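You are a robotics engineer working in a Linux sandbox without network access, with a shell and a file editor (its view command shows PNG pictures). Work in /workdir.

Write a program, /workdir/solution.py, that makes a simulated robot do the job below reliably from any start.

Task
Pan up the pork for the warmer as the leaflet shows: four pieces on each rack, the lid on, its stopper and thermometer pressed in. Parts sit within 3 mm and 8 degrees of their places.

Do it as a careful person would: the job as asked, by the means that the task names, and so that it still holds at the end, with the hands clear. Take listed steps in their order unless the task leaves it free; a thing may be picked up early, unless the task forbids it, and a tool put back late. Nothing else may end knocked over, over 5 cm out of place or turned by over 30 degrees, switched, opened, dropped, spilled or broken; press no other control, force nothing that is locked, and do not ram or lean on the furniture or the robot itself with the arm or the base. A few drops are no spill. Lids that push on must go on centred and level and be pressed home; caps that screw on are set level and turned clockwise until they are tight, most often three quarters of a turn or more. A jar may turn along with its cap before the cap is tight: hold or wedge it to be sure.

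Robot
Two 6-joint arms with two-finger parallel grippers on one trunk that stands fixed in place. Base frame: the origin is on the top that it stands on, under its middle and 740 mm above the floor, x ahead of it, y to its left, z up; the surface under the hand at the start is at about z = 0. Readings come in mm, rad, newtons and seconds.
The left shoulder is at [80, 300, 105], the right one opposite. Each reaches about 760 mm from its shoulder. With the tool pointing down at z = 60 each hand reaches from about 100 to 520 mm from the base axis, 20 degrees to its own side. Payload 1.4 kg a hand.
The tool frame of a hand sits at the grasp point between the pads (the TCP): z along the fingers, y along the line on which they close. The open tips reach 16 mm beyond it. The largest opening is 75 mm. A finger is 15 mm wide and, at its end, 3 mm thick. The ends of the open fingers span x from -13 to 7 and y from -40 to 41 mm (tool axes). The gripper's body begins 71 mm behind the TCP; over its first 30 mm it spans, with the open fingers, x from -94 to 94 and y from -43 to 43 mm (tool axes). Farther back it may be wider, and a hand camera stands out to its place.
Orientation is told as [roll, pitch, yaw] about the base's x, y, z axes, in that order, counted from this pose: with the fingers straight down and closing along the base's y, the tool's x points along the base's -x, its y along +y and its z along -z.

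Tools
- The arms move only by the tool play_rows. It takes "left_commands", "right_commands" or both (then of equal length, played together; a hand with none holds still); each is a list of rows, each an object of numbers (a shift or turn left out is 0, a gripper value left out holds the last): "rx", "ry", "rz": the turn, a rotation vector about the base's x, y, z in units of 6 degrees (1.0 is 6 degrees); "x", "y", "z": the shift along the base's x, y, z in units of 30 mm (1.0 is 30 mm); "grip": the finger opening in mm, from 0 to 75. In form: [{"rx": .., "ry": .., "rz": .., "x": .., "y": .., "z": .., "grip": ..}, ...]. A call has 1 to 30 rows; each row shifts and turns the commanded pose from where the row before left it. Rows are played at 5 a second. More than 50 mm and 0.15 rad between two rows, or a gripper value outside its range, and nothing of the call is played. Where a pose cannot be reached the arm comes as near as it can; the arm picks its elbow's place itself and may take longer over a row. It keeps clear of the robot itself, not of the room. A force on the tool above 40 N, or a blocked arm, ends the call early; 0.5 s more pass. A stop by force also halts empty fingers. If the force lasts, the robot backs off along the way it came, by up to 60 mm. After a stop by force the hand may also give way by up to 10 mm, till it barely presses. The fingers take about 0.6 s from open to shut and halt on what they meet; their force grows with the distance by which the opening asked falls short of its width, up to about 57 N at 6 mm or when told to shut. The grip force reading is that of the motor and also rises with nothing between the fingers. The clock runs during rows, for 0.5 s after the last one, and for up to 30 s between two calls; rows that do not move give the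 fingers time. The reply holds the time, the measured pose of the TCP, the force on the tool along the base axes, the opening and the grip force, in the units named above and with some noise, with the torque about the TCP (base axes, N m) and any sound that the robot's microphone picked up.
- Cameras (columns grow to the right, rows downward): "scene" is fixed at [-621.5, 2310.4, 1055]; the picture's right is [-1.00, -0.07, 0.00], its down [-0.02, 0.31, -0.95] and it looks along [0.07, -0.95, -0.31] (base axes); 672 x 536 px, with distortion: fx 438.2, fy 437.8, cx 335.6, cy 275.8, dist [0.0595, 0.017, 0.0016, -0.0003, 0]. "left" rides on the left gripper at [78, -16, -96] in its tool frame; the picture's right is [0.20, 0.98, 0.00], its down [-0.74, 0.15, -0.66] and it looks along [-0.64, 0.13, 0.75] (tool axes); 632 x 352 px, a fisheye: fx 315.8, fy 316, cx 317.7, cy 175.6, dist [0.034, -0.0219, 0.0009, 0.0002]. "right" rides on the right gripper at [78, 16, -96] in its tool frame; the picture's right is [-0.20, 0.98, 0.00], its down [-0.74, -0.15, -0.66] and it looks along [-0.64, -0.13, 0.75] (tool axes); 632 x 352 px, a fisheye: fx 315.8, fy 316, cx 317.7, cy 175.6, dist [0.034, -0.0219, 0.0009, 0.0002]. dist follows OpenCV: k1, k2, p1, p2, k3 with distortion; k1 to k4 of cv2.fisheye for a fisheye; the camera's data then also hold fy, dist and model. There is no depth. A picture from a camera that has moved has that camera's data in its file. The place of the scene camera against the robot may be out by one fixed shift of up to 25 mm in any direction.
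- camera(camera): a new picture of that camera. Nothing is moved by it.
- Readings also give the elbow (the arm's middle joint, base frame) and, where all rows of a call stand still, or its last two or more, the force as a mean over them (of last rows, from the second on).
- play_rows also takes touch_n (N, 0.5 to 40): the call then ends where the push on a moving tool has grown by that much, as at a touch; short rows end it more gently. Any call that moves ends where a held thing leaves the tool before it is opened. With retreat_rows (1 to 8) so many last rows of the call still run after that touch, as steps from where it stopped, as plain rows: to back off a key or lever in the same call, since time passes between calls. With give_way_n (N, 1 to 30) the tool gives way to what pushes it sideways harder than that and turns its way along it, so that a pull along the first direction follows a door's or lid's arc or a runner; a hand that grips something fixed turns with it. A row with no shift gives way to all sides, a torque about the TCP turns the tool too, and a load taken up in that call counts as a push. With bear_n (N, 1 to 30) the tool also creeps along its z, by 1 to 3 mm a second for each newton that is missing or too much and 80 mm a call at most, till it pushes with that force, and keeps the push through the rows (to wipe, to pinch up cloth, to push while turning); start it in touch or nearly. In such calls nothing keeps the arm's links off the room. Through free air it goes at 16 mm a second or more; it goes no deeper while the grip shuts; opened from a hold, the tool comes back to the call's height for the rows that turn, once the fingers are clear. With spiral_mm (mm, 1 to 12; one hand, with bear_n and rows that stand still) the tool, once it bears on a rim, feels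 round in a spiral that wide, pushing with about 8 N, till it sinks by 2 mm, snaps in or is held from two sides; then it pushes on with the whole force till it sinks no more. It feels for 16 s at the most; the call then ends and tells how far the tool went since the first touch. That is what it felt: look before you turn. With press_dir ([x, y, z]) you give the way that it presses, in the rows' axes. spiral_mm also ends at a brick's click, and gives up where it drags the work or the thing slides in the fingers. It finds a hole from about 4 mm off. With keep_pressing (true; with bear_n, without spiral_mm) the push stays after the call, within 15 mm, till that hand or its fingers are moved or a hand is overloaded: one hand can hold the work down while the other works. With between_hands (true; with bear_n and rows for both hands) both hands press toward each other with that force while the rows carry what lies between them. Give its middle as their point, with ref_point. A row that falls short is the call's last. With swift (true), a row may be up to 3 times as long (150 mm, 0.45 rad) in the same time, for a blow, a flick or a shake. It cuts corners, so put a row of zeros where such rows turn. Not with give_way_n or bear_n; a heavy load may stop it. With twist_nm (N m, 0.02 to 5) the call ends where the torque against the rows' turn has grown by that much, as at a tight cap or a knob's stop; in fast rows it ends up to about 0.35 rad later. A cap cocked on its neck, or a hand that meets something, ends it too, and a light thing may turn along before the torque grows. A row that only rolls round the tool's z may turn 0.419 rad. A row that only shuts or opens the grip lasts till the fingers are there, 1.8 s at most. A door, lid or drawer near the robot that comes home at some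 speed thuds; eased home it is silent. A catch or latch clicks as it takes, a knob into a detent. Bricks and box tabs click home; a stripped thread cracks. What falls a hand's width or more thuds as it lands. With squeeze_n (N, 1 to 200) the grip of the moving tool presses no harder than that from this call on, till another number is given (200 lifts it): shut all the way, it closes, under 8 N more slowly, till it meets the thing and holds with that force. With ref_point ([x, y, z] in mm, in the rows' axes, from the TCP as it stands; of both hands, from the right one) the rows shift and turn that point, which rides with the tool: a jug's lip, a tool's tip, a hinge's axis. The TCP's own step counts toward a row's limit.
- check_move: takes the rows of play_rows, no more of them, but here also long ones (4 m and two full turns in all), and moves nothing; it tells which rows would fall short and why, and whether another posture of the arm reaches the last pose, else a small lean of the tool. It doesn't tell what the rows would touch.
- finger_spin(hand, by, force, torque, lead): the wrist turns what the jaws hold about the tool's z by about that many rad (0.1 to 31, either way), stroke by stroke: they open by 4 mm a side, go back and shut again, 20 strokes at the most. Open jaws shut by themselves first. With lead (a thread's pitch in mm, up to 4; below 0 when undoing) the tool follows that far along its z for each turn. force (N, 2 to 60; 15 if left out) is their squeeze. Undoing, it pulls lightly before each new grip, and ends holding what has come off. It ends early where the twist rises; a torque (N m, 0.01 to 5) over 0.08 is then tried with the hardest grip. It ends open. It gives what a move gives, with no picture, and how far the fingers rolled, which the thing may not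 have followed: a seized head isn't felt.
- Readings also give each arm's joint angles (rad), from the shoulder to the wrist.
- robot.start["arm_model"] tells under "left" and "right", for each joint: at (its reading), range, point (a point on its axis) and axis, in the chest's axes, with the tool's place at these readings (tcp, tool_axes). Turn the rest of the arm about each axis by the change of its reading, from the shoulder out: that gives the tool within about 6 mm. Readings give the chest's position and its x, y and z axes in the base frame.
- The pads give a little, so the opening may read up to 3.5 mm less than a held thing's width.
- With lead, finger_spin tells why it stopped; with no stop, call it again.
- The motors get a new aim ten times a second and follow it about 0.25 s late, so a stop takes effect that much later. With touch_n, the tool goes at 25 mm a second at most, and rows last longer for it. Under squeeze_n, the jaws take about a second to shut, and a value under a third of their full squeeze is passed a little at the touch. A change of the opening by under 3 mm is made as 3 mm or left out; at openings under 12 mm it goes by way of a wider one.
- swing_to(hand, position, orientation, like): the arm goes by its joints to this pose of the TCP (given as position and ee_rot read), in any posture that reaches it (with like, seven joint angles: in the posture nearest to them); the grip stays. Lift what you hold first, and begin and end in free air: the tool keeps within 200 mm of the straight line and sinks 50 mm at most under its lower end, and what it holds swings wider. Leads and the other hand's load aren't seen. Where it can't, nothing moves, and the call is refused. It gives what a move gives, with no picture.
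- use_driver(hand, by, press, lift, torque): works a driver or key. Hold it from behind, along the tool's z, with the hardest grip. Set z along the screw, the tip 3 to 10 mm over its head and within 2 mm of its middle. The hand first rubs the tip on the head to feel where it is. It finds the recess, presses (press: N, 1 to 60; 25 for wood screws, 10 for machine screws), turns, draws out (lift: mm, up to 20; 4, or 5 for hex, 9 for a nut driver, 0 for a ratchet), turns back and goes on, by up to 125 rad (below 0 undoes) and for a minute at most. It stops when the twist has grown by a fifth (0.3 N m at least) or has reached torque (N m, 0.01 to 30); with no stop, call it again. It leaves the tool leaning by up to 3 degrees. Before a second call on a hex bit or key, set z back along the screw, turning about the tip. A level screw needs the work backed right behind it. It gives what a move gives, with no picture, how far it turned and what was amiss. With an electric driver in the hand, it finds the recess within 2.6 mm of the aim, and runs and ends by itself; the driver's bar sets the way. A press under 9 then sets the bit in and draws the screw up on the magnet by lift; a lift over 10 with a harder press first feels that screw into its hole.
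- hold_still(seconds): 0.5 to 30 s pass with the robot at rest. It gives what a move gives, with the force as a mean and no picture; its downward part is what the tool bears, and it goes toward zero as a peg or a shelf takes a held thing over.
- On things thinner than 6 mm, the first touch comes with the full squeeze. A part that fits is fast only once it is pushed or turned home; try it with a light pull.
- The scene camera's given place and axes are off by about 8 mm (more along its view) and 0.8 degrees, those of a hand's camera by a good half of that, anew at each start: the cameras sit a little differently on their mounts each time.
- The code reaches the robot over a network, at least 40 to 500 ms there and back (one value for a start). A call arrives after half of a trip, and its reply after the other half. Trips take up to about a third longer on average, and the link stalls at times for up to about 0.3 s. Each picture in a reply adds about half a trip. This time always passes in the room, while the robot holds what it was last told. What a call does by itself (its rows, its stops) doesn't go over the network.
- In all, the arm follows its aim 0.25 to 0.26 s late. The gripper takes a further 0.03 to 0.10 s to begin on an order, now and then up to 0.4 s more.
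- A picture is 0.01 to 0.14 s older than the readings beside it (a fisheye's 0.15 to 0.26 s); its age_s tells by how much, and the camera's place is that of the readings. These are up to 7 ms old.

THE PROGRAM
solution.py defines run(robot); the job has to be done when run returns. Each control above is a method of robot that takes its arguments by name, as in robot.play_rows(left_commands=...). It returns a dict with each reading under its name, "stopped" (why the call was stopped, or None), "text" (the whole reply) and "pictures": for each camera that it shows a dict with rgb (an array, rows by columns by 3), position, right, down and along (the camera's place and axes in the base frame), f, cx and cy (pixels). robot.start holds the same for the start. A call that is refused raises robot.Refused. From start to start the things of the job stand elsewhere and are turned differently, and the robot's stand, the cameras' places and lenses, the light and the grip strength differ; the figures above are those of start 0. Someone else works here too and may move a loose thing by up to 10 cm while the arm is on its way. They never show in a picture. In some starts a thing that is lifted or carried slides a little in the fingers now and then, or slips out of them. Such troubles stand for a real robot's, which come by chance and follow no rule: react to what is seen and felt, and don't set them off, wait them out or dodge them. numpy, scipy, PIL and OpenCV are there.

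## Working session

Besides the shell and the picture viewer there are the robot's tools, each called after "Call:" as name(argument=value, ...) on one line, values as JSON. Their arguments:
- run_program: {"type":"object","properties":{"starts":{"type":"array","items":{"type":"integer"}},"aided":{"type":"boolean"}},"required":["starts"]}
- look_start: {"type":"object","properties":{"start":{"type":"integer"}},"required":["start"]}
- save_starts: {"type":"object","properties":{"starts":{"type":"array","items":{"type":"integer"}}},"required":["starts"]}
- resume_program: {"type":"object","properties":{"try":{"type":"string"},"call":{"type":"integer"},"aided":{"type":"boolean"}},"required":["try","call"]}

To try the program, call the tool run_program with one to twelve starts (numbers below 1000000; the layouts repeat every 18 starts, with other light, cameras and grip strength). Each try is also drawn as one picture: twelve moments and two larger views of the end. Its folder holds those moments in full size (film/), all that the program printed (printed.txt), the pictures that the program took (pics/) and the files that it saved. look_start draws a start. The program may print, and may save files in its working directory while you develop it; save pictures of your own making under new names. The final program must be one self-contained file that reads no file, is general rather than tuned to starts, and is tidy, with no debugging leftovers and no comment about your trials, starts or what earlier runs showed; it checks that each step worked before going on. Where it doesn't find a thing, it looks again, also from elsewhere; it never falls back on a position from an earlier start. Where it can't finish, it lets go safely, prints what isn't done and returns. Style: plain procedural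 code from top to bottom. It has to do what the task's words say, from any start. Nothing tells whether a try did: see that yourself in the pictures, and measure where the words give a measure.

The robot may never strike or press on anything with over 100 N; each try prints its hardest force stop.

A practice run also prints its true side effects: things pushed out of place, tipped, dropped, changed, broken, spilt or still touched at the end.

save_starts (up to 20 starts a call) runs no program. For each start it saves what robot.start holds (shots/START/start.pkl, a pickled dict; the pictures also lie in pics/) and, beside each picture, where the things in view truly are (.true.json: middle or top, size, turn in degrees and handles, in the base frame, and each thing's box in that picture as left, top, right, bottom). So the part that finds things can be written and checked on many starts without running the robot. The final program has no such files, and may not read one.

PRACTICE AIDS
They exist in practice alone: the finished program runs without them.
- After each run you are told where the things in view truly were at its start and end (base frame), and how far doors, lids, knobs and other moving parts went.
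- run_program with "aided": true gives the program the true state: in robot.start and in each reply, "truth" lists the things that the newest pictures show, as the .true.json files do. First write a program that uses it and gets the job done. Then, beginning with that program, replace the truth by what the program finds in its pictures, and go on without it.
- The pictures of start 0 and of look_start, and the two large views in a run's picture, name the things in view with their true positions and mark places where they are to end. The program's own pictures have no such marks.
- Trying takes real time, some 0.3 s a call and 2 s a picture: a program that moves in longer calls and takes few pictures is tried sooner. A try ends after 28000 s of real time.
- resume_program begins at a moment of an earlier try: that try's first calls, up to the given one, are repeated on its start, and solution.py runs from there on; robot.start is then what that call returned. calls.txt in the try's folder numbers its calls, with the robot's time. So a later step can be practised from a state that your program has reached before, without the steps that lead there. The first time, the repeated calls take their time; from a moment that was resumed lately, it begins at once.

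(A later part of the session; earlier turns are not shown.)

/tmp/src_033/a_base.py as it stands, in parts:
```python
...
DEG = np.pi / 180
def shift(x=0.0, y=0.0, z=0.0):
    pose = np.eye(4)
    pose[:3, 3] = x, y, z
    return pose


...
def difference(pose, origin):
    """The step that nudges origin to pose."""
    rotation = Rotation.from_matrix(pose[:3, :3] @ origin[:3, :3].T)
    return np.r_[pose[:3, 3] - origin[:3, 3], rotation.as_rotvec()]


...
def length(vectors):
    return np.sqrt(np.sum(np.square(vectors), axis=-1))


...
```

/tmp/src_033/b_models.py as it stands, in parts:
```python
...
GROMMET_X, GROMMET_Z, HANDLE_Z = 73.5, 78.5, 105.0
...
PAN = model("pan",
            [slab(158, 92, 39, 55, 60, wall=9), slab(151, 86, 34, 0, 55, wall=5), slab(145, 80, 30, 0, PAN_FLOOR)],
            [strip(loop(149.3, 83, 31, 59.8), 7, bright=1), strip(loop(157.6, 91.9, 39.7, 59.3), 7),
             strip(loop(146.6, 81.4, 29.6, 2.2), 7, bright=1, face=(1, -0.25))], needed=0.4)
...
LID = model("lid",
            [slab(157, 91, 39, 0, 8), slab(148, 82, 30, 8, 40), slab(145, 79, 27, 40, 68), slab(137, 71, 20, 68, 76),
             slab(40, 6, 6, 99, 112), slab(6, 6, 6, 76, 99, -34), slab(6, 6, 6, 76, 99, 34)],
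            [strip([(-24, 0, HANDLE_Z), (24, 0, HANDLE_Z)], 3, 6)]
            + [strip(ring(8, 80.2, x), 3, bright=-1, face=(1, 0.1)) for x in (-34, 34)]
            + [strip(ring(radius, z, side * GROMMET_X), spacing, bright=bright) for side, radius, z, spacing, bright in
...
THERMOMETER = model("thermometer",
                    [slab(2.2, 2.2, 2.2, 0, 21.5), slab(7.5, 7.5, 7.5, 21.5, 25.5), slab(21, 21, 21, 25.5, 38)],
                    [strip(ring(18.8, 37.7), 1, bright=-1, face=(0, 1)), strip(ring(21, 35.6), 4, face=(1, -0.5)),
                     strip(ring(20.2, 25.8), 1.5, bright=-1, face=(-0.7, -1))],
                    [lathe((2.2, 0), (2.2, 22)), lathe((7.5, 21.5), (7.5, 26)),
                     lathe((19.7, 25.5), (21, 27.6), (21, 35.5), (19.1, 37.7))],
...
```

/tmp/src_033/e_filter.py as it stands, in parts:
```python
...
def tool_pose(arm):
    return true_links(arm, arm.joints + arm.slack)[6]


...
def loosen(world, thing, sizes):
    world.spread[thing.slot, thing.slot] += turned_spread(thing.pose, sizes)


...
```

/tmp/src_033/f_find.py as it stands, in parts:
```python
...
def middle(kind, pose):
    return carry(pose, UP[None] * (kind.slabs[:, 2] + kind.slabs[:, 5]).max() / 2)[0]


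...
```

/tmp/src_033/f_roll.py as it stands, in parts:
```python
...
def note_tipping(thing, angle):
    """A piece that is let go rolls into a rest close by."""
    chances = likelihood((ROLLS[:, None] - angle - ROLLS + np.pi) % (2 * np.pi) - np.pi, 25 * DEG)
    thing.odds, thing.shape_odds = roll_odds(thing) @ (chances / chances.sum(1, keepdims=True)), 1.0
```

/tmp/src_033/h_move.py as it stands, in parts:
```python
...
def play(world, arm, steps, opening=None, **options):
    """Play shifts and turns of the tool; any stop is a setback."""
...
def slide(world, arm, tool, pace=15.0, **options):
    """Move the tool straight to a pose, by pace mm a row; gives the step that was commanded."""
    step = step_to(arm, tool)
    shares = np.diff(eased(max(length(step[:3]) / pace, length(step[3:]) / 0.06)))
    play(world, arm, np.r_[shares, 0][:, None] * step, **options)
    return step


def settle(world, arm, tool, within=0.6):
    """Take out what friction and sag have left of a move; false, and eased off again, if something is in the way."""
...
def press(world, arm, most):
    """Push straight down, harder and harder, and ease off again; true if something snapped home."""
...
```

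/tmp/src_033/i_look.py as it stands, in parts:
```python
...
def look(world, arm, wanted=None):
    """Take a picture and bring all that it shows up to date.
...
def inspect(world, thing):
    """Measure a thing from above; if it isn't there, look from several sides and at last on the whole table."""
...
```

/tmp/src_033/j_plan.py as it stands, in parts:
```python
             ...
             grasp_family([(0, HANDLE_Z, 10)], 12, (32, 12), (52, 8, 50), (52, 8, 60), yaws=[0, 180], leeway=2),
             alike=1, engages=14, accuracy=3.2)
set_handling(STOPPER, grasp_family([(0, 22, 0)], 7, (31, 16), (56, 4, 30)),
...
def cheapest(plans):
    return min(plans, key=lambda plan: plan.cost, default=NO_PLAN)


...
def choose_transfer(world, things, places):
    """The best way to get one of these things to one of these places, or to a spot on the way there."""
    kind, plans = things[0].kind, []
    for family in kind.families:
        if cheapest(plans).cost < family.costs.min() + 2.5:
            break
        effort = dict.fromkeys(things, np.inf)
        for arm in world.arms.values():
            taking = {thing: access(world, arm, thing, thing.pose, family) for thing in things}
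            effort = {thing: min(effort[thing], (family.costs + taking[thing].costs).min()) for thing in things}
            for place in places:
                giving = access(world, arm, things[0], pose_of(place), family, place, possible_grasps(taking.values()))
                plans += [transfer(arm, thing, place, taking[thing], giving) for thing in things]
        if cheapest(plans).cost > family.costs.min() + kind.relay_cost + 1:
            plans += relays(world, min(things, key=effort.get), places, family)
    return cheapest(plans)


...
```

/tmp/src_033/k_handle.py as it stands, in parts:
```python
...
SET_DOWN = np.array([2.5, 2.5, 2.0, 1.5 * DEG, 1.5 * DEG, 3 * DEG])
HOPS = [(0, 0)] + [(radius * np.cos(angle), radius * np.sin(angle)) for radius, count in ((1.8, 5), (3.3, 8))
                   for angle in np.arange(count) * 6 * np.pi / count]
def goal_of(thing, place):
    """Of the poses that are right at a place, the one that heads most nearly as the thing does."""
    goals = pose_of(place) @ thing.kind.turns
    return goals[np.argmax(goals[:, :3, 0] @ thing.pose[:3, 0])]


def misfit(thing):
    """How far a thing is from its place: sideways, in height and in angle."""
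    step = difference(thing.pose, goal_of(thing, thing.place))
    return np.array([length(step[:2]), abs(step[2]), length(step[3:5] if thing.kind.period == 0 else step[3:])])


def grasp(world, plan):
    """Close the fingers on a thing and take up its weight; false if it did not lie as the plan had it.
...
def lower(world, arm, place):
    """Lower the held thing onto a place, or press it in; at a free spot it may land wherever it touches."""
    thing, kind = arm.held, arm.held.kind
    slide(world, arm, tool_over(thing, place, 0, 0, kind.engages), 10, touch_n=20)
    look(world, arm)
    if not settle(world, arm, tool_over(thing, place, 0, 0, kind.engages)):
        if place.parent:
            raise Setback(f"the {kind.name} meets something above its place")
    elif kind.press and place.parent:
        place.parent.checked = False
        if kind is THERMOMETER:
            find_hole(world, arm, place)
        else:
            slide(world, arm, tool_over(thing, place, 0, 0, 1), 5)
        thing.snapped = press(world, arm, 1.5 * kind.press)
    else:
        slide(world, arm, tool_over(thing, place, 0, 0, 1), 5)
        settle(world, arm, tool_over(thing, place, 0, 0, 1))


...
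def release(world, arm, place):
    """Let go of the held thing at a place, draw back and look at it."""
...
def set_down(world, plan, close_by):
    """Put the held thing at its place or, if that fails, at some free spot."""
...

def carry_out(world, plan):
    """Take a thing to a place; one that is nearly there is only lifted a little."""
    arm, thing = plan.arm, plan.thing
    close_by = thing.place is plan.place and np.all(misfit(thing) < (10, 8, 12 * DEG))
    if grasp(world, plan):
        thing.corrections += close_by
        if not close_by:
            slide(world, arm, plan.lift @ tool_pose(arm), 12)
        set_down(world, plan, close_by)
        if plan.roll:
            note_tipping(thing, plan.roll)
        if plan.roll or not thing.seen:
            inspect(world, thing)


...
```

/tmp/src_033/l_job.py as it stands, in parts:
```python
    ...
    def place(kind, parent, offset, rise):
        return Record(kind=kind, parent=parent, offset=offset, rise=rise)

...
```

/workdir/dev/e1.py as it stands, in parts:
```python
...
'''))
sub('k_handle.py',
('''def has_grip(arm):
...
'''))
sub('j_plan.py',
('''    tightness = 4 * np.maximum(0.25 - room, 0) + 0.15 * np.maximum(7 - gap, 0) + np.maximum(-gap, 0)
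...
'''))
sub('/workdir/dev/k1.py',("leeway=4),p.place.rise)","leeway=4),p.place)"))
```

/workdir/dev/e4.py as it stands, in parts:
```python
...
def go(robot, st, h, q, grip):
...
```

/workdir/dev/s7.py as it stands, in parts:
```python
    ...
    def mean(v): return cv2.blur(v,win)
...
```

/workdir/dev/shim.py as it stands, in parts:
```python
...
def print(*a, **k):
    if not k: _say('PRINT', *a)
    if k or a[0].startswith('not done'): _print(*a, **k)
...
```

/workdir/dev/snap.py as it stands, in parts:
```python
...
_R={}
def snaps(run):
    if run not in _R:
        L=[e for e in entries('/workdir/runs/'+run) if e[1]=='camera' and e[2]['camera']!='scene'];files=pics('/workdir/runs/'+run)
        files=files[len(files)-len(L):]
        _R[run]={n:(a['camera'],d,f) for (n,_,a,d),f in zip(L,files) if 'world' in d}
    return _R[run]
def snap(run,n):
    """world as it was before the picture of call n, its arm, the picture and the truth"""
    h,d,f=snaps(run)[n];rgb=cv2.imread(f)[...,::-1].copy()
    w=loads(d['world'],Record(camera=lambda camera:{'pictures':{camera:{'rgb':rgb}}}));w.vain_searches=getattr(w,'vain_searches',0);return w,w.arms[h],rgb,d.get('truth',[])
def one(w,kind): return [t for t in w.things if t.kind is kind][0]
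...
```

```bash
cd /workdir; cat dev/snap.py; grep -n "def riders" -A8 src/*.py; grep -n "def move" -A14 src/*.py; grep -n "def forget" -A16 src/*.py; grep -n "def obstacles" -A12 src/*.py; grep -n "def hull" -A8 src/*.py; cat src/i_look.py | sed -n 1,270p
```

```text
from lib import *
import io
_KINDS={k.name:k for k in WANTED}
NAME={'pan':'small roaster pan','low rack':'low pan rack','tall rack':'tall pan rack','lid':'domed pan lid','grate':'cooling grate','pork':'pork piece','stopper':'vent stopper','thermometer':'pan thermometer','leaflet':'leaflet'}
def loads(b,robot=None):
    u=pickle.Unpickler(io.BytesIO(b));u.persistent_load=lambda k:Record if k=='Record' else robot if k=='robot' else _KINDS[k];return u.load()
_R={}
def snaps(run):
    if run not in _R:
        L=[e for e in entries('/workdir/runs/'+run) if e[1]=='camera' and e[2]['camera']!='scene'];files=pics('/workdir/runs/'+run)
        files=files[len(files)-len(L):]
        _R[run]={n:(a['camera'],d,f) for (n,_,a,d),f in zip(L,files) if 'world' in d}
    return _R[run]
def snap(run,n):
    """world as it was before the picture of call n, its arm, the picture and the truth"""
    h,d,f=snaps(run)[n];rgb=cv2.imread(f)[...,::-1].copy()
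    w=loads(d['world'],Record(camera=lambda camera:{'pictures':{camera:{'rgb':rgb}}}));w.vain_searches=getattr(w,'vain_searches',0);return w,w.arms[h],rgb,d.get('truth',[])
def one(w,kind): return [t for t in w.things if t.kind is kind][0]
def true_of(w,t,T):
    us=[u for u in T if u['name']==NAME.get(t.kind.name)];c=middle(t.kind,w.gauge@t.pose)
    return min(us,key=lambda u:length(c-u['centre'])) if us else None
def label(im,s): cv2.putText(im,str(s),(5,im.shape[0]-8),0,.7,(0,255,255),2);return im
if __name__=='__main__':
    import sys
    kinds=[_KINDS[k.replace('_',' ')] for k in sys.argv[1].split(',')];ims=[]
    for a in sys.argv[2:]:
        if 'start' in a: run=a;continue
        w,arm,rgb,T=snap(run,int(a));v=look(w,arm);aim(w,v);sets=[]
        for t in w.things:
            if t.kind in kinds and t.pose is not None:
                f=fit(v,t.kind,t.pose,np.diag([.3,.3,.3,.002,.002,.002])**2,blinds(w,t))
                if hasattr(f,'edges'): sets.append((f.edges,f.found))
        ims.append(label(show(rgb,sets,v.camera,1.5),a))
    grid(ims,2)
src/e_filter.py:35:def riders(world, thing):
src/e_filter.py-36-    """The things that have been put on or into this one."""
src/e_filter.py-37-    direct = [other for other in world.things if other.place and other.place.parent is thing]
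src/e_filter.py-38-    return direct + [rider for other in direct for rider in riders(world, other)]
src/e_filter.py-39-
src/e_filter.py-40-
src/e_filter.py-41-def move(world, thing, pose):
src/e_filter.py-42-    """Give a thing a new pose; what it carries goes along."""
src/e_filter.py-43-    change = pose @ inverse(thing.pose)
src/e_filter.py:41:def move(world, thing, pose):
src/e_filter.py-42-    """Give a thing a new pose; what it carries goes along."""
src/e_filter.py-43-    change = pose @ inverse(thing.pose)
src/e_filter.py-44-    for moved in [thing, *riders(world, thing)]:
src/e_filter.py-45-        moved.pose = change @ moved.pose
src/e_filter.py-46-
src/e_filter.py-47-
src/e_filter.py-48-def joint_errors(arm, joints, load=None):
src/e_filter.py-49-    load = (arm.held.kind.mass if arm.held else 0.0) if load is None else load
src/e_filter.py-50-    torques = weight_torques(arm.hand, links(arm.hand, joints), load)
src/e_filter.py-51-    return arm.errors[OFFSETS] + arm.errors[DRIFT] + arm.errors[GIVE] * torques
src/e_filter.py-52-
src/e_filter.py-53-
src/e_filter.py-54-def mount_error(arm):
src/e_filter.py-55-    return nudge(mount(arm.hand), arm.errors[BASE]) @ inverse(mount(arm.hand))
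src/e_filter.py:88:def forget(world, thing, pose, sizes):
src/e_filter.py-89-    """Start a thing's estimate anew at this pose."""
src/e_filter.py-90-    thing.pose, thing.checked = pose, False
src/e_filter.py-91-    world.spread[thing.slot] = world.spread[:, thing.slot] = 0
src/e_filter.py-92-    world.spread[thing.slot, thing.slot] = turned_spread(pose, sizes)
src/e_filter.py-93-
src/e_filter.py-94-
src/e_filter.py-95-def loosen(world, thing, sizes):
src/e_filter.py-96-    world.spread[thing.slot, thing.slot] += turned_spread(thing.pose, sizes)
src/e_filter.py-97-
src/e_filter.py-98-
src/e_filter.py-99-def solids(things):
src/e_filter.py-100-    return [(thing.pose, thing.kind.slabs) for thing in things if thing.pose is not None]
src/e_filter.py-101-
src/e_filter.py-102-
src/e_filter.py-103-def blinds(world, thing):
src/e_filter.py-104-    """The solids that may hide a thing, and those against which its outline would not show."""
src/g_space.py:50:def obstacles(world, skip=None):
src/g_space.py-51-    others = solids(thing for thing in world.things if thing is not skip)
src/g_space.py-52-    return [TABLE, (shift(wall_x(world)), WALL)] + FIXTURES + others + world.unexplored
src/g_space.py-53-
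src/g_space.py-54-
src/g_space.py-55-def other_arm(world, arm):
src/g_space.py-56-    return world.arms["left" if arm.hand == "right" else "right"]
src/g_space.py-57-
src/g_space.py-58-
src/g_space.py-59-def as_solid(arm):
src/g_space.py-60-    balls = UPPER_ARM_BALLS + ARM_BALLS + [(6, x, 0, z, 48) for x, z in ((-55, -75), (0, -75), (65, -100), (-10, -20))]
src/g_space.py-61-    centres, radii = placed_balls(true_links(arm, arm.joints), balls)
src/g_space.py-62-    return shift(), np.array([slab(r, r, r, z - r, z + r, x, y) for (x, y, z), r in zip(centres, radii)])
src/g_space.py:31:def hull(kind):
src/g_space.py-32-    """Points on the edges of a thing's slabs."""
src/g_space.py-33-    spacing = np.clip(kind.slabs[:, 3:5].max() / 6, 8, 18)
src/g_space.py-34-    return np.vstack([strip(loop(half_x + corner, half_y + corner, corner, z + side * half_z, x, y), spacing)[:, :3]
src/g_space.py-35-                      for x, y, z, half_x, half_y, half_z, corner, _ in kind.slabs for side in (-1, 1)])
src/g_space.py-36-
src/g_space.py-37-
src/g_space.py-38-def placed_balls(frames, balls):
src/g_space.py-39-    balls = np.array(balls, float)
# ------------------------------------------------------------------ looking

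SURVEY = [((-1.4, -0.2, 1.4, 1.4, 1.2, 1.9), 75), ((-1.3, 0.5, 0.7, 1.4, 0.8, 1.9), 75),
          ((-0.5, -0.4, 1.8, 1.4, 0.7, 1.9), 75), ((-0.7, 0.0, 1.4, 1.3, 0.6, 1.9), 0),
          ((0.3, 0.4, 0.8, 1.4, 1.1, 1.9), 0), ((0.3, 0.1, 1.3, 1.2, 0.7, 1.9), 0),
          ((0.3, -0.3, 1.75, 1.4, 1.57, 0.0), 75), ((1.2, -0.6, 2.0, 1.4, 2.6, -1.9), 0),
          ((0.2, -0.2, 1.7, 1.4, 2.5, -1.9), 0), ((-0.6, -0.1, 1.5, 1.4, 2.2, -1.5), 75)]
WANDER = np.array([0.25, 0.25, 0.05, 0.02 * DEG, 0.02 * DEG, 0.1 * DEG])
ASKANCE = np.array(list(product((-0.5, 0.5), (-0.5, 0.5), [0.75])))
PLAY_IN_THE_FINGERS = np.array([1.2, 0.4, 1.2, 1 * DEG, 2.5 * DEG, 1.5 * DEG])
SLIDE_IN_THE_FINGERS = np.array([7.0, 0.4, 7.0, 2 * DEG, 10 * DEG, 3 * DEG])


def missing(world):
    return [thing for thing in world.things if thing.pose is None]


def note_table(world):
    """The table reaches at least as far to the sides as the things on it."""
    sides = np.vstack([carry(thing.pose, hull(thing.kind)) for thing in world.things if thing.pose is not None])[:, 1]
    world.table = np.array([(0, sides.min()), (wall_x(world) - 20, sides.max())])


def tour(world, stray=0.0):
    """Pictures of the whole table from both hands."""
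    views = []
    for arm in (world.arms["right"], world.arms["left"]):
        for posture, opening in SURVEY:
            with suppress(Setback):
                make_room(world, arm)
                travel(world, arm, posture + stray * world.random.uniform(-1, 1, 6), opening)
                views.append(take_view(world, arm))
                if opening:
                    find_camera_mount(arm, views[-1])
    return views


def find_missing(world, views):
    """Search pictures for the things that have no pose; the large ones first, for the others may stand on them."""
    for small in (False, True):
        things = [thing for thing in missing(world) if (thing.kind.name in SMALL) == small]
        if things:
            identify(world, views, things, sight_table(world, views, things))


def survey(world):
    """Find all things and the errors of the arms."""
    for kind in WANTED:
        add_thing(world, kind)
    world.pan = world.things[WANTED.index(PAN)]
    world.unexplored = [(shift(), np.array([slab(350, 900, 0, 0, 100, 480)]))]
    views = tour(world)
    landmarks = [thing for thing in world.things if thing.kind in (PAN, GRATE, LOW_RACK, TALL_RACK)]
    candidates = sight_table(world, views, landmarks)
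    calibrate(world, landmarks, candidates)
    identify(world, views, landmarks, candidates)
    find_missing(world, views)
    if missing(world):
        find_missing(world, tour(world, 0.1))
    world.unexplored = []
    note_table(world)


def follow(world, view, thing):
    """Search a picture for a thing that is no longer where it was; what it carries goes along."""
    memory, before = remember(world), thing.pose
    height = foot(thing.kind, before)[2]
    floors = {height} if thing.place else {0.0, height * (height > 10)}
    candidates = chain.from_iterable(sightings(world, view, [thing], before[:3, 3], 140, floor) for floor in floors)
    for sighting in sorted(candidates, key=lambda sighting: -sighting.quality):
        if adopt(world, thing, sighting):
            if thing.kind.period == np.pi:
                thing.pose = headed_like(thing.pose, before)
            for rider in riders(world, thing):
                forget(world, rider, thing.pose @ inverse(before) @ rider.pose, NEAR / 2)
            return True
        recall(world, memory)
    return False


def skin_in_sight(world, view, thing):
    """The points of a piece's skin that a picture shows squarely, and which of them look like meat."""
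    samples = carry_edges(thing.pose, thing.kind.skin)
    samples = samples[np.sum(unit(view.camera[:3, 3] - samples[:, :3]) * samples[:, 9:12], 1) > 0.4]
    points = samples[in_sight(view, samples, blinds(world, thing)[0]), :3]
    if len(points) < 0.25 * len(samples):
        return points[:0], np.zeros(0, bool)
    return points, sample(view.images[MEAT], project(carry(inverse(view.camera), points))) > 0.5


def mottle_at(view, points):
    """The pattern of meat at points in the tool frame, scaled so that equal patterns have the product 1."""
    values = sample(view.images[MOTTLE], project(carry(inverse(view.arm.camera), points)))
    return unit(values - values.mean(-1, keepdims=True))


def note_mottle(world, arm, thing):
    """Note how the piece that has just been taken looks; false if there is no meat between the fingers."""
    view = take_view(world, arm)
    points, is_meat = skin_in_sight(world, view, thing)
    thing.marks = carry(inverse(tool_pose(arm)), points[is_meat])
    thing.mottle = mottle_at(view, thing.marks) if is_meat.any() else None
    return is_meat.sum() >= 0.5 * len(points)


def track_grip(view, thing):
    """See by its mottle how a held piece has slid and turned between the fingers."""
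    if thing.mottle is None:
        return False
    best = np.zeros(3)
    for size, counts in ((1, (9, 9, 21)), (0.3, (7, 7, 11)), (0.08, (5, 5, 7))):
        tries = best + size * np.array(list(product(*(np.linspace(-1, 1, count) for count in counts))))
        moves = turn(1, tries[:, 2] * 40 * DEG)
        moves[:, [0, 2], 3] = 12 * tries[:, :2]
        matches = mottle_at(view, carry(moves, thing.marks)) @ thing.mottle
        index = np.argmax(matches - 0.12 * length(tries) ** 2)
        best = tries[index]
    if matches[index] > 0.45:
        thing.grip = moves[index] @ thing.first_grip
        thing.pose = tool_pose(view.arm) @ thing.grip
    return matches[index] > 0.45


def refit_grip(world, view, thing):
    """See how the held thing sits in the fingers; it has slid if another seat is clearly shown."""
    tool = view.camera @ inverse(view.arm.camera)
    expected, kind = tool @ thing.first_grip, HELD_THERMOMETER if thing.kind is THERMOMETER else thing.kind
    lever = np.kron(np.eye(2), tool[:3, :3])
    lever[:3, 3:] = np.cross(tool[:3, :3].T, expected[:3, 3] - carry(tool, 8 * UP[None])).T
    noise = fit_noise(kind, expected[:3, 3] - view.camera[:3, 3])
    spread, wide = (lever @ np.diag(sizes ** 2) @ lever.T for sizes in (PLAY_IN_THE_FINGERS, SLIDE_IN_THE_FINGERS))
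    found = fit(view, kind, expected, spread + noise, blinds(world, thing))
    slid = found.score < kind.needed or found.surprise > 16
    if slid:
        needed, spread = max(thing.kind.needed, found.score + 0.15 if found.surprise < 16 else 0), wide
        fits = [fit(view, kind, expected, spread + noise, blinds(world, thing), start) for start in (None, found.pose)]
        found = max(fits, key=lambda other: other.score)
        if found.score < needed or found.surprise > 16:
            return False
    thing.pose = nudge(expected, spread @ np.linalg.solve(spread + noise, found.step))
    thing.grip = inverse(tool) @ thing.pose
    if slid:
        thing.first_grip = thing.grip
    return True


def verify(world, view, thing):
    """Whether a picture shows a thing where it is expected, and whether it shows clearly that it has gone."""
    if thing.kind is PORK:
        _, is_meat = skin_in_sight(world, view, thing)
        return is_meat.sum() > 0.6 * len(is_meat), is_meat.sum() < 0.4 * len(is_meat)
    found = (observe if is_exact(thing.kind) else examine)(world, view, thing)
    return found.good, found.share > 0.6 and found.score < 0.4 * thing.kind.needed


def look(world, arm, wanted=None):
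    """Take a picture and bring all that it shows up to date.

    What has clearly gone, or is wanted and not seen, is searched for, unless a load is in the way of the camera.
    """
    view, lost = take_view(world, arm), []
    for thing in sorted(world.things, key=lambda thing: (thing.kind.roughness, thing.kind is PAN)):
        thing.seen = False
        if thing is arm.held:
            thing.seen = track_grip(view, thing) if thing.kind is PORK else refit_grip(world, view, thing)
        elif thing.pose is not None and not thing.covered and length(thing.pose[:3, 3] - view.camera[:3, 3]) < 480:
            loosen(world, thing, WANDER)
            thing.seen, gone = verify(world, view, thing)
            if (gone and not thing.place) or (thing is wanted and not thing.seen and thing.kind is not PORK):
                lost.append(thing)
    for thing in lost:
        thing.seen = not arm.held and follow(world, view, thing)
        thing.checked = False
    return view


def viewpoint(world, points, distance, directions, stray, used):
    """An empty hand and a posture from which it sees some points, from near one of the directions but a new one."""
    centre, offers = points.mean(0), []
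    screens = solids(thing for thing in world.things if thing.kind.opaque)
    for arm in [arm for arm in world.arms.values() if not arm.held]:
        wished = unit(world.random.choice(directions, 8000))
        away = unit(world.random.normal(wished, (stray, stray, 0)))
        cameras = np.tile(np.eye(4), (len(away), 1, 1))
        cameras[:, :3, :3] = Rotation.random(len(away), world.random).as_matrix()
        cameras[:, :3, 3] = centre + away * distance * world.random.uniform(0.9, 1.25, (len(away), 1))
        joints = joints_for(arm, cameras @ inverse(arm.camera))
        good = np.flatnonzero((joint_room(joints) > 0.08) & (np.sum(cameras[:, :3, 2] * away, 1) < -0.6))
        hidden = 1 - in_picture(Record(camera=cameras[good], free=free_pixels(arm)), points).mean(1)
        sight_lines = centre + away[good, None] * np.linspace(60, distance, 12)[:, None]
        costs = 5000 * hidden + length((joints[good] - arm.joints) * LEVERS) + 500 * length(away - wished)[good] ** 2
        costs += sum(800 * np.exp(-(length(away[good] - side) / 0.4) ** 2) for side in used)
        costs += 2000 * (distance_to(screens, sight_lines, 5).min(1) < 5)
        costs += 500 * like_failures(arm, cameras[good] @ inverse(arm.camera)) + 600 * (joints[good, 2] < BENT_ELBOW)
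        free = clearance(arm, joints[good], obstacles(world), arm.opening) > MARGIN_ON_THE_WAY
        offers += [(cost, arm, joints[index], away[index]) for cost, index in zip(costs[free], good[free])]
    if not offers and stray < 0.5:
        return viewpoint(world, points, distance, directions, stray + 0.2, used)
    if not offers:
        raise Setback("no place to look from")
    _, arm, posture, side = min(offers, key=lambda offer: offer[0])
    used.append(side)
    return arm, posture


def surroundings(thing, margin):
    """A grid of points at half a thing's height that reaches beyond it by a margin."""
    half = (np.abs(thing.kind.slabs[:, :2]) + thing.kind.slabs[:, 3:5] + thing.kind.slabs[:, 6:7]).max(0) + margin
    grid = np.array(list(product(np.linspace(-1, 1, 9) * half[0], np.linspace(-1, 1, 5) * half[1], [0])))
    return carry(thing.pose, grid + middle(thing.kind, shift()))


def look_at(world, thing, points, distance, directions=(UP,), stray=0.02, used=None):
    """Go and look at a thing from where these points are in view."""
    arm, posture = viewpoint(world, points, distance, directions, stray, [] if used is None else used)
    make_room(world, arm)
    travel(world, arm, posture)
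    return look(world, arm, thing)


def above(thing):
    """The directions from which a thing is measured: pork from over its ends, where their height does not matter,
    and anything else from over its top, even if it has fallen over."""
    leans = np.outer((-0.2, 0.2), thing.pose[:3, 0]) if thing.kind is PORK else 0.7 * thing.pose[None, :3, 2]
    return unit(UP + leans * [1, 1, 0])


def centre_pork(world, view, thing):
    """Measure a piece from over both ends; the picture at hand serves for one if it was taken from there."""
    centre, views = middle(PORK, thing.pose), []
    towards = unit(view.camera[:3, 3] - centre)
    loosen(world, thing, (3, 3, 0, 0, 0, 0))
    for direction in sorted(above(thing), key=lambda direction: -direction @ towards):
        if length(direction - towards) > 0.08 or length(view.camera[:3, 3] - centre) > 260:
            view = look_at(world, thing, surroundings(thing, 10), 190, [direction])
        if thing.seen and measure_pork(world, view, thing):
            views.append(view)
    if not thing.place:
        thing.pose = at_rest(world, thing, thing.pose)
    if len(views) == 2:
        note_shape(world, views, thing)


def inspect(world, thing):
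    """Measure a thing from above; if it isn't there, look from several sides and at last on the whole table."""
    near, before, used = 190 if thing.kind.name in SMALL else 280, thing.pose, []
    for margin, distance, stray in ((10, near, 0.02), (30, 240, 0.4), (80, 320, 0.4), (80, 320, 0.4), (80, 320, 0.4)):
        view = look_at(world, thing, surroundings(thing, margin), distance, above(thing), stray, used)
        if thing.kind is PORK:
            found = examine(world, view, thing)
            thing.seen = (found.good and found.surprise < 10) or follow(world, view, thing) or thing.seen
        if thing.seen:
            break
    if not thing.seen and not riders(world, thing):
        thing.pose = thing.place = None
        return find_missing(world, tour(world, 0.1))
    if thing.kind is PORK:
        centre_pork(world, view, thing)
    if len(thing.kind.rests) > 1 and not thing.snapped:
        second = look_at(world, thing, surroundings(thing, 10), near, ASKANCE + above(thing) * [1, 1, 0], 0.1)
        choose_rest(world, [view, second], thing)
    if thing.kind.twins and not riders(world, thing):
        aim(world, view)
        thing.pose = thing.pose @ best_twin(view, thing.kind, thing.pose, blinds(world, thing))[0]
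    if thing.kind is LID and thing.place:
        points = np.vstack([surroundings(thing, 10), surroundings(thing.place.parent, 20)])
        look_at(world, thing, points, 360, ASKANCE @ thing.pose[:3, :3].T, 0.1)
    thing.checked = len(used) == 1 or length((thing.pose - before)[:3, 3]) < 5
```

```bash
cd /workdir; cat > dev/lidest.py <<'EOF'
from snap import *
import glob,sys
np.set_printoptions(precision=1,suppress=True,linewidth=220)
rows={k:[] for k in 'abc'}
for d in sorted(sum([glob.glob(f'/workdir/runs/{p}_*') for p in sys.argv[1:]],[])):
    run=d.split('/')[-1];L=open(d+'/dev.txt').read().split('\n')
    num=lambda l:int(l.split()[0][1:])
    sto=[num(l) for l in L if ' PLAN ' in l and 'stopper' in l];the=[num(l) for l in L if ' PLAN ' in l and 'thermometer' in l]
    S=snaps(run);ns=sorted(S);line=run
    if not sto or not the: continue
    for key,n in (('a',min(k for k in ns if k>sto[0])),('b',min(k for k in ns if k>the[0])),('c',ns[-1])):
        w,arm,rgb,T=snap(run,n)
        if key=='c': look(w,arm)
        lid=one(w,LID);pan=one(w,PAN)
        if not lid.place: continue
        tr={}
        for k in [k for k in ns if k<=n]:
            for u in S[k][1].get('truth',[]): tr[u['name']]=u
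        true=np.array(tr['domed pan lid']['centre'][:2])-tr['small roaster pan']['centre'][:2]
        if length(true)>8: continue
        est=(lid.pose-pan.pose)[:2,3];est2=(middle(LID,lid.pose)-middle(PAN,pan.pose))[:2]
        rows[key].append(np.r_[true,est,est2]);line+=f' | {key} true {true} est {est} {est2}'
    print(line,flush=True);_ =__import__('snap')._R.pop(run)
for k,r in rows.items():
    r=np.array(r);print(k,len(r),'mean true',r[:,:2].mean(0),'r2',(r[:,:2]**2).sum(1).mean(),'est err mean',(r[:,2:4]-r[:,:2]).mean(0),'sd',(r[:,2:4]-r[:,:2]).std(0),'mid err mean',(r[:,4:]-r[:,:2]).mean(0),'sd',(r[:,4:]-r[:,:2]).std(0))
EOF
OMP_NUM_THREADS=1 timeout 250 python3 dev/lidest.py 031 028 027
```

```text
027_start104 | a true [ 0. -1.] est [-2.4 -1.7] [-0.9 -1.4] | b true [ 0. -1.] est [-1.5 -0.8] [-0.7 -0.8] | c true [ 1. -2.] est [-0.2 -0.9] [ 0.4 -0.7]
027_start109 | a true [ 1. -2.] est [-1.5 -0.2] [-0.5 -0.2] | b true [ 0. -3.] est [-1.1 -1.8] [-0.5 -1.7] | c true [ 0. -3.] est [-1.2 -1.7] [-0.5 -1.6]
027_start200 | a true [-1.  0.] est [-2.5  0.2] [-1.6 -0.1] | b true [-1.  0.] est [-2.8  0.7] [-1.9  0.5] | c true [-1.  0.] est [-2.1 -0.3] [-1.4 -0.6]
027_start201 | a true [-1.  0.] est [-1.7  0.6] [-2.   0.5] | b true [-1.  0.] est [-1.5 -0.1] [-1.5 -0.2] | c true [ 0. -1.] est [-0.6  0.8] [-0.4  0.6]
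027_start202 | a true [ 1. -1.] est [0.6 0.6] [0.5 0.4] | b true [0. 0.] est [-0.3 -0.3] [-0.2 -0.3] | c true [ 0. -1.] est [-0.5 -1. ] [-0.2 -1.1]
027_start203 | a true [ 0. -1.] est [-1.7 -0.9] [-1.4 -1.1] | b true [-1. -1.] est [-2.1 -1.1] [-1.6 -1.1] | c true [ 0. -2.] est [-1.3 -1.4] [-1.  -1.4]
027_start204 | a true [1. 0.] est [0.6 0.4] [1.4 0.4] | b true [1. 0.] est [0.9 0.4] [1.4 0.4] | c true [ 2. -1.] est [1.6 0.4] [2.1 0.5]
027_start205 | a true [1. 1.] est [-0.7  0.7] [0.1 0.8] | b true [2. 1.] est [0.2 0.8] [1.  1.1] | c true [2. 1.] est [0.3 0.6] [1.1 0.9]
027_start206 | a true [0. 2.] est [-1.9  1.5] [-0.7  1.5] | b true [0. 2.] est [-0.9  2.6] [-0.2  2.5] | c true [0. 2.] est [-1.   2.7] [-0.2  2.6]
027_start207 | a true [ 1. -2.] est [ 0.1 -1.1] [ 0.7 -1.3] | b true [ 1. -2.] est [-0.6 -1.2] [-0.1 -1.3] | c true [ 1. -2.] est [-0.7 -1.5] [-0.1 -1.7]
027_start208 | a true [-1. -2.] est [-0.9 -2.1] [-0.6 -1.9] | b true [ 0. -2.] est [-1.2 -1.7] [-0.9 -1.7] | c true [ 0. -2.] est [-1.7 -0.4] [-1.2 -0.5]
028_start209 | a true [-2.  1.] est [-0.7  2. ] [-0.2  2.1] | b true [-2.  1.] est [-2.5  0.1] [-1.9  0.5] | c true [-2.  2.] est [-2.5  3.1] [-2.   3.5]
028_start210 | a true [2. 2.] est [1.8 1.5] [2.1 1.6] | b true [2. 2.] est [0.9 2.2] [1.4 2.1] | c true [2. 2.] est [0.3 2.4] [1.  2.2]
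028_start211 | a true [-1.  0.] est [-1.2  0.7] [-1.5  0.4] | b true [-1.  1.] est [-1.9  0.1] [-2.  -0.1] | c true [-1.  0.] est [-1.7  0.7] [-1.5  0.6]
028_start212 | a true [1. 0.] est [ 0.  -1.4] [ 0.7 -1.4] | b true [-1.  0.] est [-1.3 -0.9] [-0.8 -1. ] | c true [-1.  0.] est [-1.2  0.4] [-0.8  0.2]
028_start213 | a true [-2. -1.] est [-2.2 -0.7] [-1.7 -0.8] | b true [-1. -1.] est [-1.8 -2.1] [-1.4 -2.1] | c true [-1. -2.] est [-2.2 -2.3] [-1.8 -2.3]
028_start214 | a true [0. 0.] est [-1.2 -1.1] [-0.3 -0.7] | b true [0. 0.] est [-1.4 -1. ] [-0.8 -0.9] | c true [0. 0.] est [-0.8 -0.5] [-0.4 -0.3]
028_start215 | a true [-2.  0.] est [-1.4 -1.1] [-1.5 -1.1] | b true [-2.  0.] est [-1.2 -0.8] [-1.3 -0.8] | c true [-2. -1.] est [-1.1 -1.1] [-0.9 -1.2]
028_start216 | a true [0. 0.] est [-2.2 -1.8] [-1.9 -1.2] | b true [-2.  0.] est [-1.5 -0.8] [-1.3 -0.3] | c true [-2.  0.] est [-2.3 -0.6] [-2.  -0.6]
028_start217 | a true [0. 1.] est [-1.6 -0.1] [-0.9  0. ] | b true [0. 1.] est [-1.  -0.6] [-0.5 -0.5] | c true [0. 1.] est [-0.5  0.6] [-0.1  0.7]
028_start218 | a true [-1.  0.] est [-1.9 -1.1] [-1.  -0.9] | b true [0. 2.] est [-0.7  2.8] [-0.4  2.8] | c true [0. 2.] est [-0.6  2.4] [-0.3  2.3]
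028_start219 | a true [0. 0.] est [-1.9  0. ] [-0.8  0.4] | b true [0. 0.] est [-1.   0.3] [-0.5  0.2] | c true [0. 0.] est [-1.   0.3] [-0.5  0.2]
031_start221 | a true [ 0. -1.] est [-1.9 -1.1] [-0.2 -0.7] | b true [ 0. -1.] est [-1. -1.] [-0.1 -0.9] | c true [ 1. -2.] est [ 0.5 -0.7] [ 1.2 -0.7]
031_start222 | a true [ 1. -1.] est [-1.1 -1.7] [-0.1 -1.5] | b true [ 1. -1.] est [-1.8 -0.6] [-1.4 -0.4] | c true [ 2. -1.] est [-0.4 -0. ] [-0.   0.1]
031_start223 | a true [2. 1.] est [-0.  0.] [1.1 0.2] | b true [1. 1.] est [-0.4  0.2] [0.4 0.1] | c true [1. 1.] est [-0.2  0.4] [0.4 0.6]
031_start224 | a true [ 0. -1.] est [-1.6 -1.6] [-0.5 -1.3] | b true [ 0. -1.] est [-1.8 -1.1] [-1.1 -1.1] | c true [ 0. -1.] est [-1.  -1.1] [-0.7 -1.1]
031_start225 | a true [-1. -2.] est [-0.2 -0.8] [ 0.2 -0.7] | b true [-1. -2.] est [-1.3 -0.6] [-1.  -0.6] | c true [-1. -2.] est [-1.9 -1.2] [-1.4 -1.3]
031_start227 | a true [-1.  1.] est [-0.7  0.2] [-0.4  0.5] | b true [-1.  1.] est [-1.1  1.1] [-0.8  1. ] | c true [-1.  1.] est [-1.7  0.8] [-1.3  0.7]
031_start228 | a true [-1. -1.] est [-2.6  1.4] [-1.4  1. ] | b true [-3.  0.] est [-3.3  0.9] [-2.4  0.6] | c true [-3.  0.] est [-3.7  2. ] [-3.   1.8]
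031_start229 | a true [ 0. -2.] est [-0.3 -0.7] [-0.4 -1. ] | b true [ 0. -2.] est [-1.3 -1.3] [-1.3 -1.5] | c true [ 1. -3.] est [ 0.6 -2.6] [ 0.8 -2.8]
031_start230 | a true [ 1. -1.] est [-1.  -0.9] [ 0.3 -0.7] | b true [ 1. -2.] est [-0.2 -1.6] [ 0.6 -1.7] | c true [ 2. -2.] est [ 0.5 -0.6] [ 1.3 -0.6]
031_start231 | a true [0. 0.] est [-0.4  0.9] [-0.3  0.5] | b true [1. 0.] est [-0.1  0.5] [0.  0.4] | c true [ 2. -1.] est [0.3 0.5] [0.6 0.4]
031_start232 | a true [-1.  0.] est [-0.8 -0.4] [-0.5 -0.3] | b true [-1. -1.] est [-1.4 -1.4] [-0.9 -1.5] | c true [ 0. -1.] est [-0.9 -0.7] [-0.6 -0.6]
a 33 mean true [-0.1 -0.3] r2 2.393939393939394 est err mean [-1.  0.] sd [1. 1.] mid err mean [-0.3  0.1] sd [0.8 0.8]
b 33 mean true [-0.2 -0.2] r2 2.9696969696969697 est err mean [-0.9  0. ] sd [0.7 0.7] mid err mean [-0.4 -0. ] sd [0.6 0.7]
c 33 mean true [ 0.1 -0.5] r2 4.0606060606060606 est err mean [-0.9  0.5] sd [0.6 0.7] mid err mean [-0.5  0.5] sd [0.5 0.7]
```

```bash
cd /workdir; cat > /tmp/e.py <<'EOF'
import sys;sys.path.insert(0,'/workdir/dev')
from ed import *
import os;os.chdir('/workdir')
def rep(f,*pairs):
    s=open('src/'+f).read()
    for a,b in pairs:
        assert s.count(a)==1,(f,a,s.count(a));s=s.replace(a,b)
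    open('src/'+f,'w').write(s)
rep('k_handle.py',
('''def misfit(thing):
    """How far a thing is from its place: sideways, in height and in angle."""
    step = difference(thing.pose, goal_of(thing, thing.place))
    return np.array([length(step[:2]), abs(step[2]), length(step[3:5] if thing.kind.period == 0 else step[3:])])
''','''def offset_from(thing, place):
    """The shift and turn of a thing against a place; the lid is judged at its top, where it is measured best."""
    step = difference(thing.pose, goal_of(thing, place))
    if thing.kind is LID:
        step[:2] += GROMMET_Z * thing.pose[:2, 2]
    return step


def misfit(thing):
    """How far a thing is from its place: sideways, in height and in angle."""
    step = offset_from(thing, thing.place)
    return np.array([length(step[:2]), abs(step[2]), length(step[3:5] if thing.kind.period == 0 else step[3:])])


def is_seated_lid(thing):
    """Whether a thing is the lid and lies in the pan's rim, where it has a few millimetres of play."""
    return thing.kind is LID and thing.place is not None and np.all(misfit(thing) < (5, 3, 3 * DEG))
'''),
('''        place.parent.checked = False
        if kind is THERMOMETER:''','''        place.parent.checked, place.parent.corrections = False, 0
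        if kind is THERMOMETER:'''),
('''        thing.snapped = press(world, arm, 1.5 * kind.press)
''','''        thing.snapped = press(world, arm, 1.5 * kind.press)
        loosen(world, place.parent, SHIFT_BY_A_PRESS)
'''),
('''HOPS = [(0, 0)]''','''SHIFT_BY_A_PRESS = np.array([0.9, 0.9, 0, 0, 0, 0.2 * DEG])
HOPS = [(0, 0)]'''),
('''def carry_out(world, plan):
    """Take a thing to a place; one that is nearly there is only lifted a little."""
    arm, thing = plan.arm, plan.thing
    close_by = thing.place is plan.place and np.all(misfit(thing) < (10, 8, 12 * DEG))
    if grasp(world, plan):
        thing.corrections += close_by
        if not close_by:
            slide(world, arm, plan.lift @ tool_pose(arm), 12)
        set_down(world, plan, close_by)
        if plan.roll:
            note_tipping(thing, plan.roll)
        if plan.roll or not thing.seen:
            inspect(world, thing)
''','''def centre_lid(world, arm, place):
    """Slide the held lid to the middle of the rim without lifting it out, and let go."""
    x, y = offset_from(arm.held, place)[:2]
    with suppress(Setback):
        settle(world, arm, shift(-x, -y, 0.5) @ tool_pose(arm), 0.45)
    release(world, arm, place)


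def carry_out(world, plan):
    """Take a thing to a place; one that is nearly there is only lifted a little."""
    arm, thing, seated = plan.arm, plan.thing, is_seated_lid(plan.thing)
    close_by = thing.place is plan.place and np.all(misfit(thing) < (10, 8, 12 * DEG))
    if not grasp(world, plan):
        return
    thing.corrections += close_by
    if seated:
        return centre_lid(world, arm, plan.place)
    if not close_by:
        slide(world, arm, plan.lift @ tool_pose(arm), 12)
    set_down(world, plan, close_by)
    if plan.roll:
        note_tipping(thing, plan.roll)
    if plan.roll or not thing.seen:
        inspect(world, thing)
'''))
rep('j_plan.py',('alike=1, engages=14, accuracy=3.2)','alike=1, engages=14, accuracy=1.7)'),
('''        if cheapest(plans).cost > family.costs.min() + kind.relay_cost + 1:''','''        if cheapest(plans).cost > family.costs.min() + kind.relay_cost + 1 and not is_seated_lid(things[0]):'''))
EOF
python3 /tmp/e.py; grep -n "^def difference" -A6 src/a_base.py; grep -n "^def nudge" -A8 src/a_base.py; sed -n 60,134p src/g_space.py; grep -n "^def note" -A22 src/e_filter.py | head -60; cat dev/lib.py | head -12
cat > dev/lidest2.py <<'EOF'
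from snap import *
import glob,sys
np.set_printoptions(precision=2,suppress=True,linewidth=220)
rows={k:[] for k in 'abc'}
for d in sorted(sum([glob.glob(f'/workdir/runs/{p}_*') for p in sys.argv[1:]],[])):
    run=d.split('/')[-1];L=open(d+'/dev.txt').read().split('\n')
    num=lambda l:int(l.split()[0][1:])
    sto=[num(l) for l in L if ' PLAN ' in l and 'stopper' in l];the=[num(l) for l in L if ' PLAN ' in l and 'thermometer' in l]
    S=snaps(run);ns=sorted(S);line=run
    if not sto or not the: continue
    for key,n in (('a',min(k for k in ns if k>sto[0])),('b',min(k for k in ns if k>the[0])),('c',ns[-1])):
        w,arm,rgb,T=snap(run,n)
        if key=='c': look(w,arm)
        lid=one(w,LID);pan=one(w,PAN)
        if not lid.place: continue
        tr={}
        for k in [k for k in ns if k<=n]:
            for u in S[k][1].get('truth',[]): tr[u['name']]=u
        true=np.array(tr['domed pan lid']['centre'][:2])-tr['small roaster pan']['centre'][:2]
        if length(true)>8: continue
        rows[key].append(np.r_[true,offset_from(lid,lid.place)[:2],misfit(lid)/[1,1,DEG]])
        if key=='c' and run[:3]=='031': p=choose_transfer(w,[lid],[lid.place]);print(run,rows[key][-1],p.cost,flush=True)
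    __import__('snap')._R.pop(run)
for k,r in rows.items():
    r=np.array(r);print(k,len(r),'est err mean',(r[:,2:4]-r[:,:2]).mean(0),'sd',(r[:,2:4]-r[:,:2]).std(0),'max misfit',r[:,4:].max(0),'mean',r[:,4:].mean(0))
EOF
dev/mk.sh final; OMP_NUM_THREADS=1 timeout 250 python3 dev/lidest2.py 031 028 027
```

```text
67:def difference(pose, origin):
68-    """The step that nudges origin to pose."""
69-    rotation = Rotation.from_matrix(pose[:3, :3] @ origin[:3, :3].T)
70-    return np.r_[pose[:3, 3] - origin[:3, 3], rotation.as_rotvec()]
71-
72-
73-def heading(pose):
59:def nudge(pose, step):
60-    """Shift a pose by step[:3] and turn it about its own origin by the rotation vector step[3:]."""
61-    moved = pose.copy()
62-    moved[:3, :3] = cv2.Rodrigues(np.array(step[3:], float))[0] @ pose[:3, :3]
63-    moved[:3, 3] += step[:3]
64-    return moved
65-
66-
67-def difference(pose, origin):
    balls = UPPER_ARM_BALLS + ARM_BALLS + [(6, x, 0, z, 48) for x, z in ((-55, -75), (0, -75), (65, -100), (-10, -20))]
    centres, radii = placed_balls(true_links(arm, arm.joints), balls)
    return shift(), np.array([slab(r, r, r, z - r, z + r, x, y) for (x, y, z), r in zip(centres, radii)])


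def clearance(arm, joints, around, opening, load=None):
    """The gap that the arm, and the points of a load in its tool frame, leave at each of these postures."""
    balls = [ARM_BALLS, hand_balls(arm, opening)]
    if load is not None:
        balls.append(np.c_[np.full(len(load), 6), load, np.zeros(len(load))])
    gaps, beyond_robot = [], [solid for solid in around if not any(solid is fixture for fixture in FIXTURES)]
    for batch in np.array_split(joints, len(joints) // 100 + 1):
        frames = true_links(arm, batch)
        centres, radii = placed_balls(frames, np.vstack(balls))
        gap = distance_to(around, centres, 62)
        own, own_radii = placed_balls(frames, UPPER_ARM_BALLS)
        hand = slice(len(ARM_BALLS), None)
        gap[:, hand] = np.minimum(gap[:, hand], (length(centres[:, hand, None] - own[:, None]) - own_radii).min(-1))
        gaps.append(np.hstack([gap - radii, distance_to(beyond_robot, own, 62) - own_radii]).min(-1))
    return np.concatenate(gaps)


def like_failures(arm, tools):
    """How much these poses of the tool resemble those in which something went wrong."""
    return sum(np.exp(-np.sum(((tools - failed)[..., :3, :] / [0.4, 0.4, 0.4, 100]) ** 2, (-2, -1)))
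               for failed in arm.failures)


def load_of(arm):
    return carry(arm.held.grip, hull(arm.held.kind)) if arm.held else None


def route(world, arm, goal, opening):
    """Postures from the present one to goal whose straight connections are free and keep a load level."""
    around = obstacles(world, arm.held) + [as_solid(other_arm(world, arm))]
    ends, load, opening = np.array([arm.joints, goal]), load_of(arm), max(opening, arm.opening)
    end_gaps = clearance(arm, ends, around, opening, load) - 1.5

    def tilts(joints):
        return np.arccos(np.clip((links(arm.hand, joints)[:, 6] @ arm.held.grip)[:, 2, 2], -1, 1))

    def free(joints):
        needed = np.minimum((end_gaps + 0.08 * length((joints[:, None] - ends) * LEVERS)).min(1), MARGIN_ON_THE_WAY)
        level = tilts(joints) < tilts(ends).max() + leeway * arm.held.kind.sway if arm.held else True
        return level & (clearance(arm, joints, around, opening, load) > needed)

    def connected(first, second):
        return free(np.linspace(first, second, int(length((second - first) * LEVERS) / 12) + 2)).all()

    for leeway, count, power in ((1, 400, 1), (1, 2000, 2), (2, 2000, 2), (3, 2000, 2)):
        if connected(*ends):
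            return ends
        shares = np.clip(world.random.uniform(-0.3, 1.3, (count, 1)), 0, 1)
        strays = world.random.normal((0, -0.2, -0.1, 0, 0, 0), 0.35, (count, 6))
        vias = ends[0] + shares * (ends[1] - ends[0]) + strays * world.random.uniform(0.2, 1.3, (count, 1))
        vias = vias[(joint_room(vias) > 0.08) & (vias[:, 2] > min(BENT_ELBOW, *ends[:, 2]))]
        nodes = np.vstack([ends, vias[free(vias)][:90 * power]])
        costs, checked = (length((nodes[:, None] - nodes) * LEVERS) + 80) ** power, set()
        while len(checked) < 300:
            totals, previous = dijkstra(costs, indices=1, return_predecessors=True)
            if np.isinf(totals[0]):
                break
            path = [0]
            while path[-1] != 1:
                path.append(previous[path[-1]])
            for edge in set(zip(path, path[1:])) - checked:
                checked.add(edge)
                if not connected(*nodes[list(edge)]):
                    costs[edge] = costs[edge[::-1]] = np.inf
                    break
            else:
                return nodes[path]
    raise Setback("no free way for the " + arm.hand + " arm")


23:def note(world, reply):
24-    """Take in the readings of a reply."""
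25-    world.clock = reply["clock"]
26-    for hand, arm in world.arms.items():
27-        joints = np.delete(reply[hand + "_joint angles"], 2)
28-        arm.slack = np.clip(arm.slack - (joints - arm.joints), -BACKLASH, BACKLASH)
29-        arm.joints, arm.opening = joints, reply[hand + "_grip_width"]
30-        if arm.held:
31-            move(world, arm.held, tool_pose(arm) @ arm.held.grip)
32-    return reply
33-
34-
35-def riders(world, thing):
36-    """The things that have been put on or into this one."""
37-    direct = [other for other in world.things if other.place and other.place.parent is thing]
38-    return direct + [rider for other in direct for rider in riders(world, other)]
39-
40-
41-def move(world, thing, pose):
42-    """Give a thing a new pose; what it carries goes along."""
43-    change = pose @ inverse(thing.pose)
44-    for moved in [thing, *riders(world, thing)]:
45-        moved.pose = change @ moved.pose
import glob as _g
for _f in sorted(_g.glob('/workdir/src/[a-y]_*.py')): exec(compile(open(_f).read(),_f,'exec'))
from logs import *
def show(rgb,sets,camera,sc=2,gamma=.6):
    im=cv2.resize((255*(rgb[...,::-1]/255)**gamma).astype(np.uint8),None,fx=sc,fy=sc,interpolation=cv2.INTER_CUBIC)
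    for P,good in sets:
        for u,g in zip(project(carry(inverse(camera),P[:,:3])),np.broadcast_to(good,len(P))):
            cv2.circle(im,tuple(np.round(((u+.5)*sc-.5)*8).astype(int).tolist()),8,(0,255,0) if g>.4 else (255,0,255),-1,cv2.LINE_AA,3)
    return im
def grey(rgb): return cv2.GaussianBlur(np.log(rgb.astype(np.float32).mean(2)+12),(0,0),.7)
def bundle(items,build,G,sig,iters=(2.,1.5,1.,.8,.7),prior=None,verbose=True):
    """items: records with view,pose,spread,key; refine shape parameters G with a free pose per item"""
031_start221 [ 1.   -2.    1.48 -0.68  1.63  0.27  0.79] 0.8140274098423183
031_start222 [ 2.   -1.    0.13  0.14  0.19  0.42  0.43] 0.8709711333676712
031_start223 [1.   1.   0.7  0.61 0.93 0.77 0.73] 0.7801887073704368
031_start224 [ 0.   -1.   -0.5  -1.2   1.3   0.18  0.43] 0.8080441771291992
031_start225 [-1.   -2.   -1.26 -1.36  1.86  0.36  0.51] 0.5561182126036932
031_start227 [-1.    1.   -1.22  0.63  1.37  0.89  0.66] 0.5394072281481814
031_start228 [-3.    0.   -2.63  1.68  3.12  0.56  0.92] 0.9898944317120233
031_start229 [ 1.   -3.    0.96 -2.89  3.04  0.75  0.54] 0.7444907517969549
031_start230 [ 2.   -2.    1.7  -0.62  1.81  0.09  0.94] 0.8670308512365215
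031_start231 [ 2.   -1.    0.73  0.3   0.79  0.39  0.39] 0.7765367561780286
031_start232 [ 0.   -1.   -0.44 -0.63  0.76  0.65  0.51] 0.9249852742500774
a 33 est err mean [-0.08  0.08] sd [0.73 0.8 ] max misfit [2.79 2.57 1.85] mean [1.28 0.72 0.85]
b 33 est err mean [-0.24 -0.03] sd [0.64 0.68] max misfit [2.86 1.33 1.2 ] mean [1.49 0.47 0.66]
c 33 est err mean [-0.28  0.48] sd [0.54 0.74] max misfit [3.99 1.1  0.95] mean [1.59 0.41 0.62]
```

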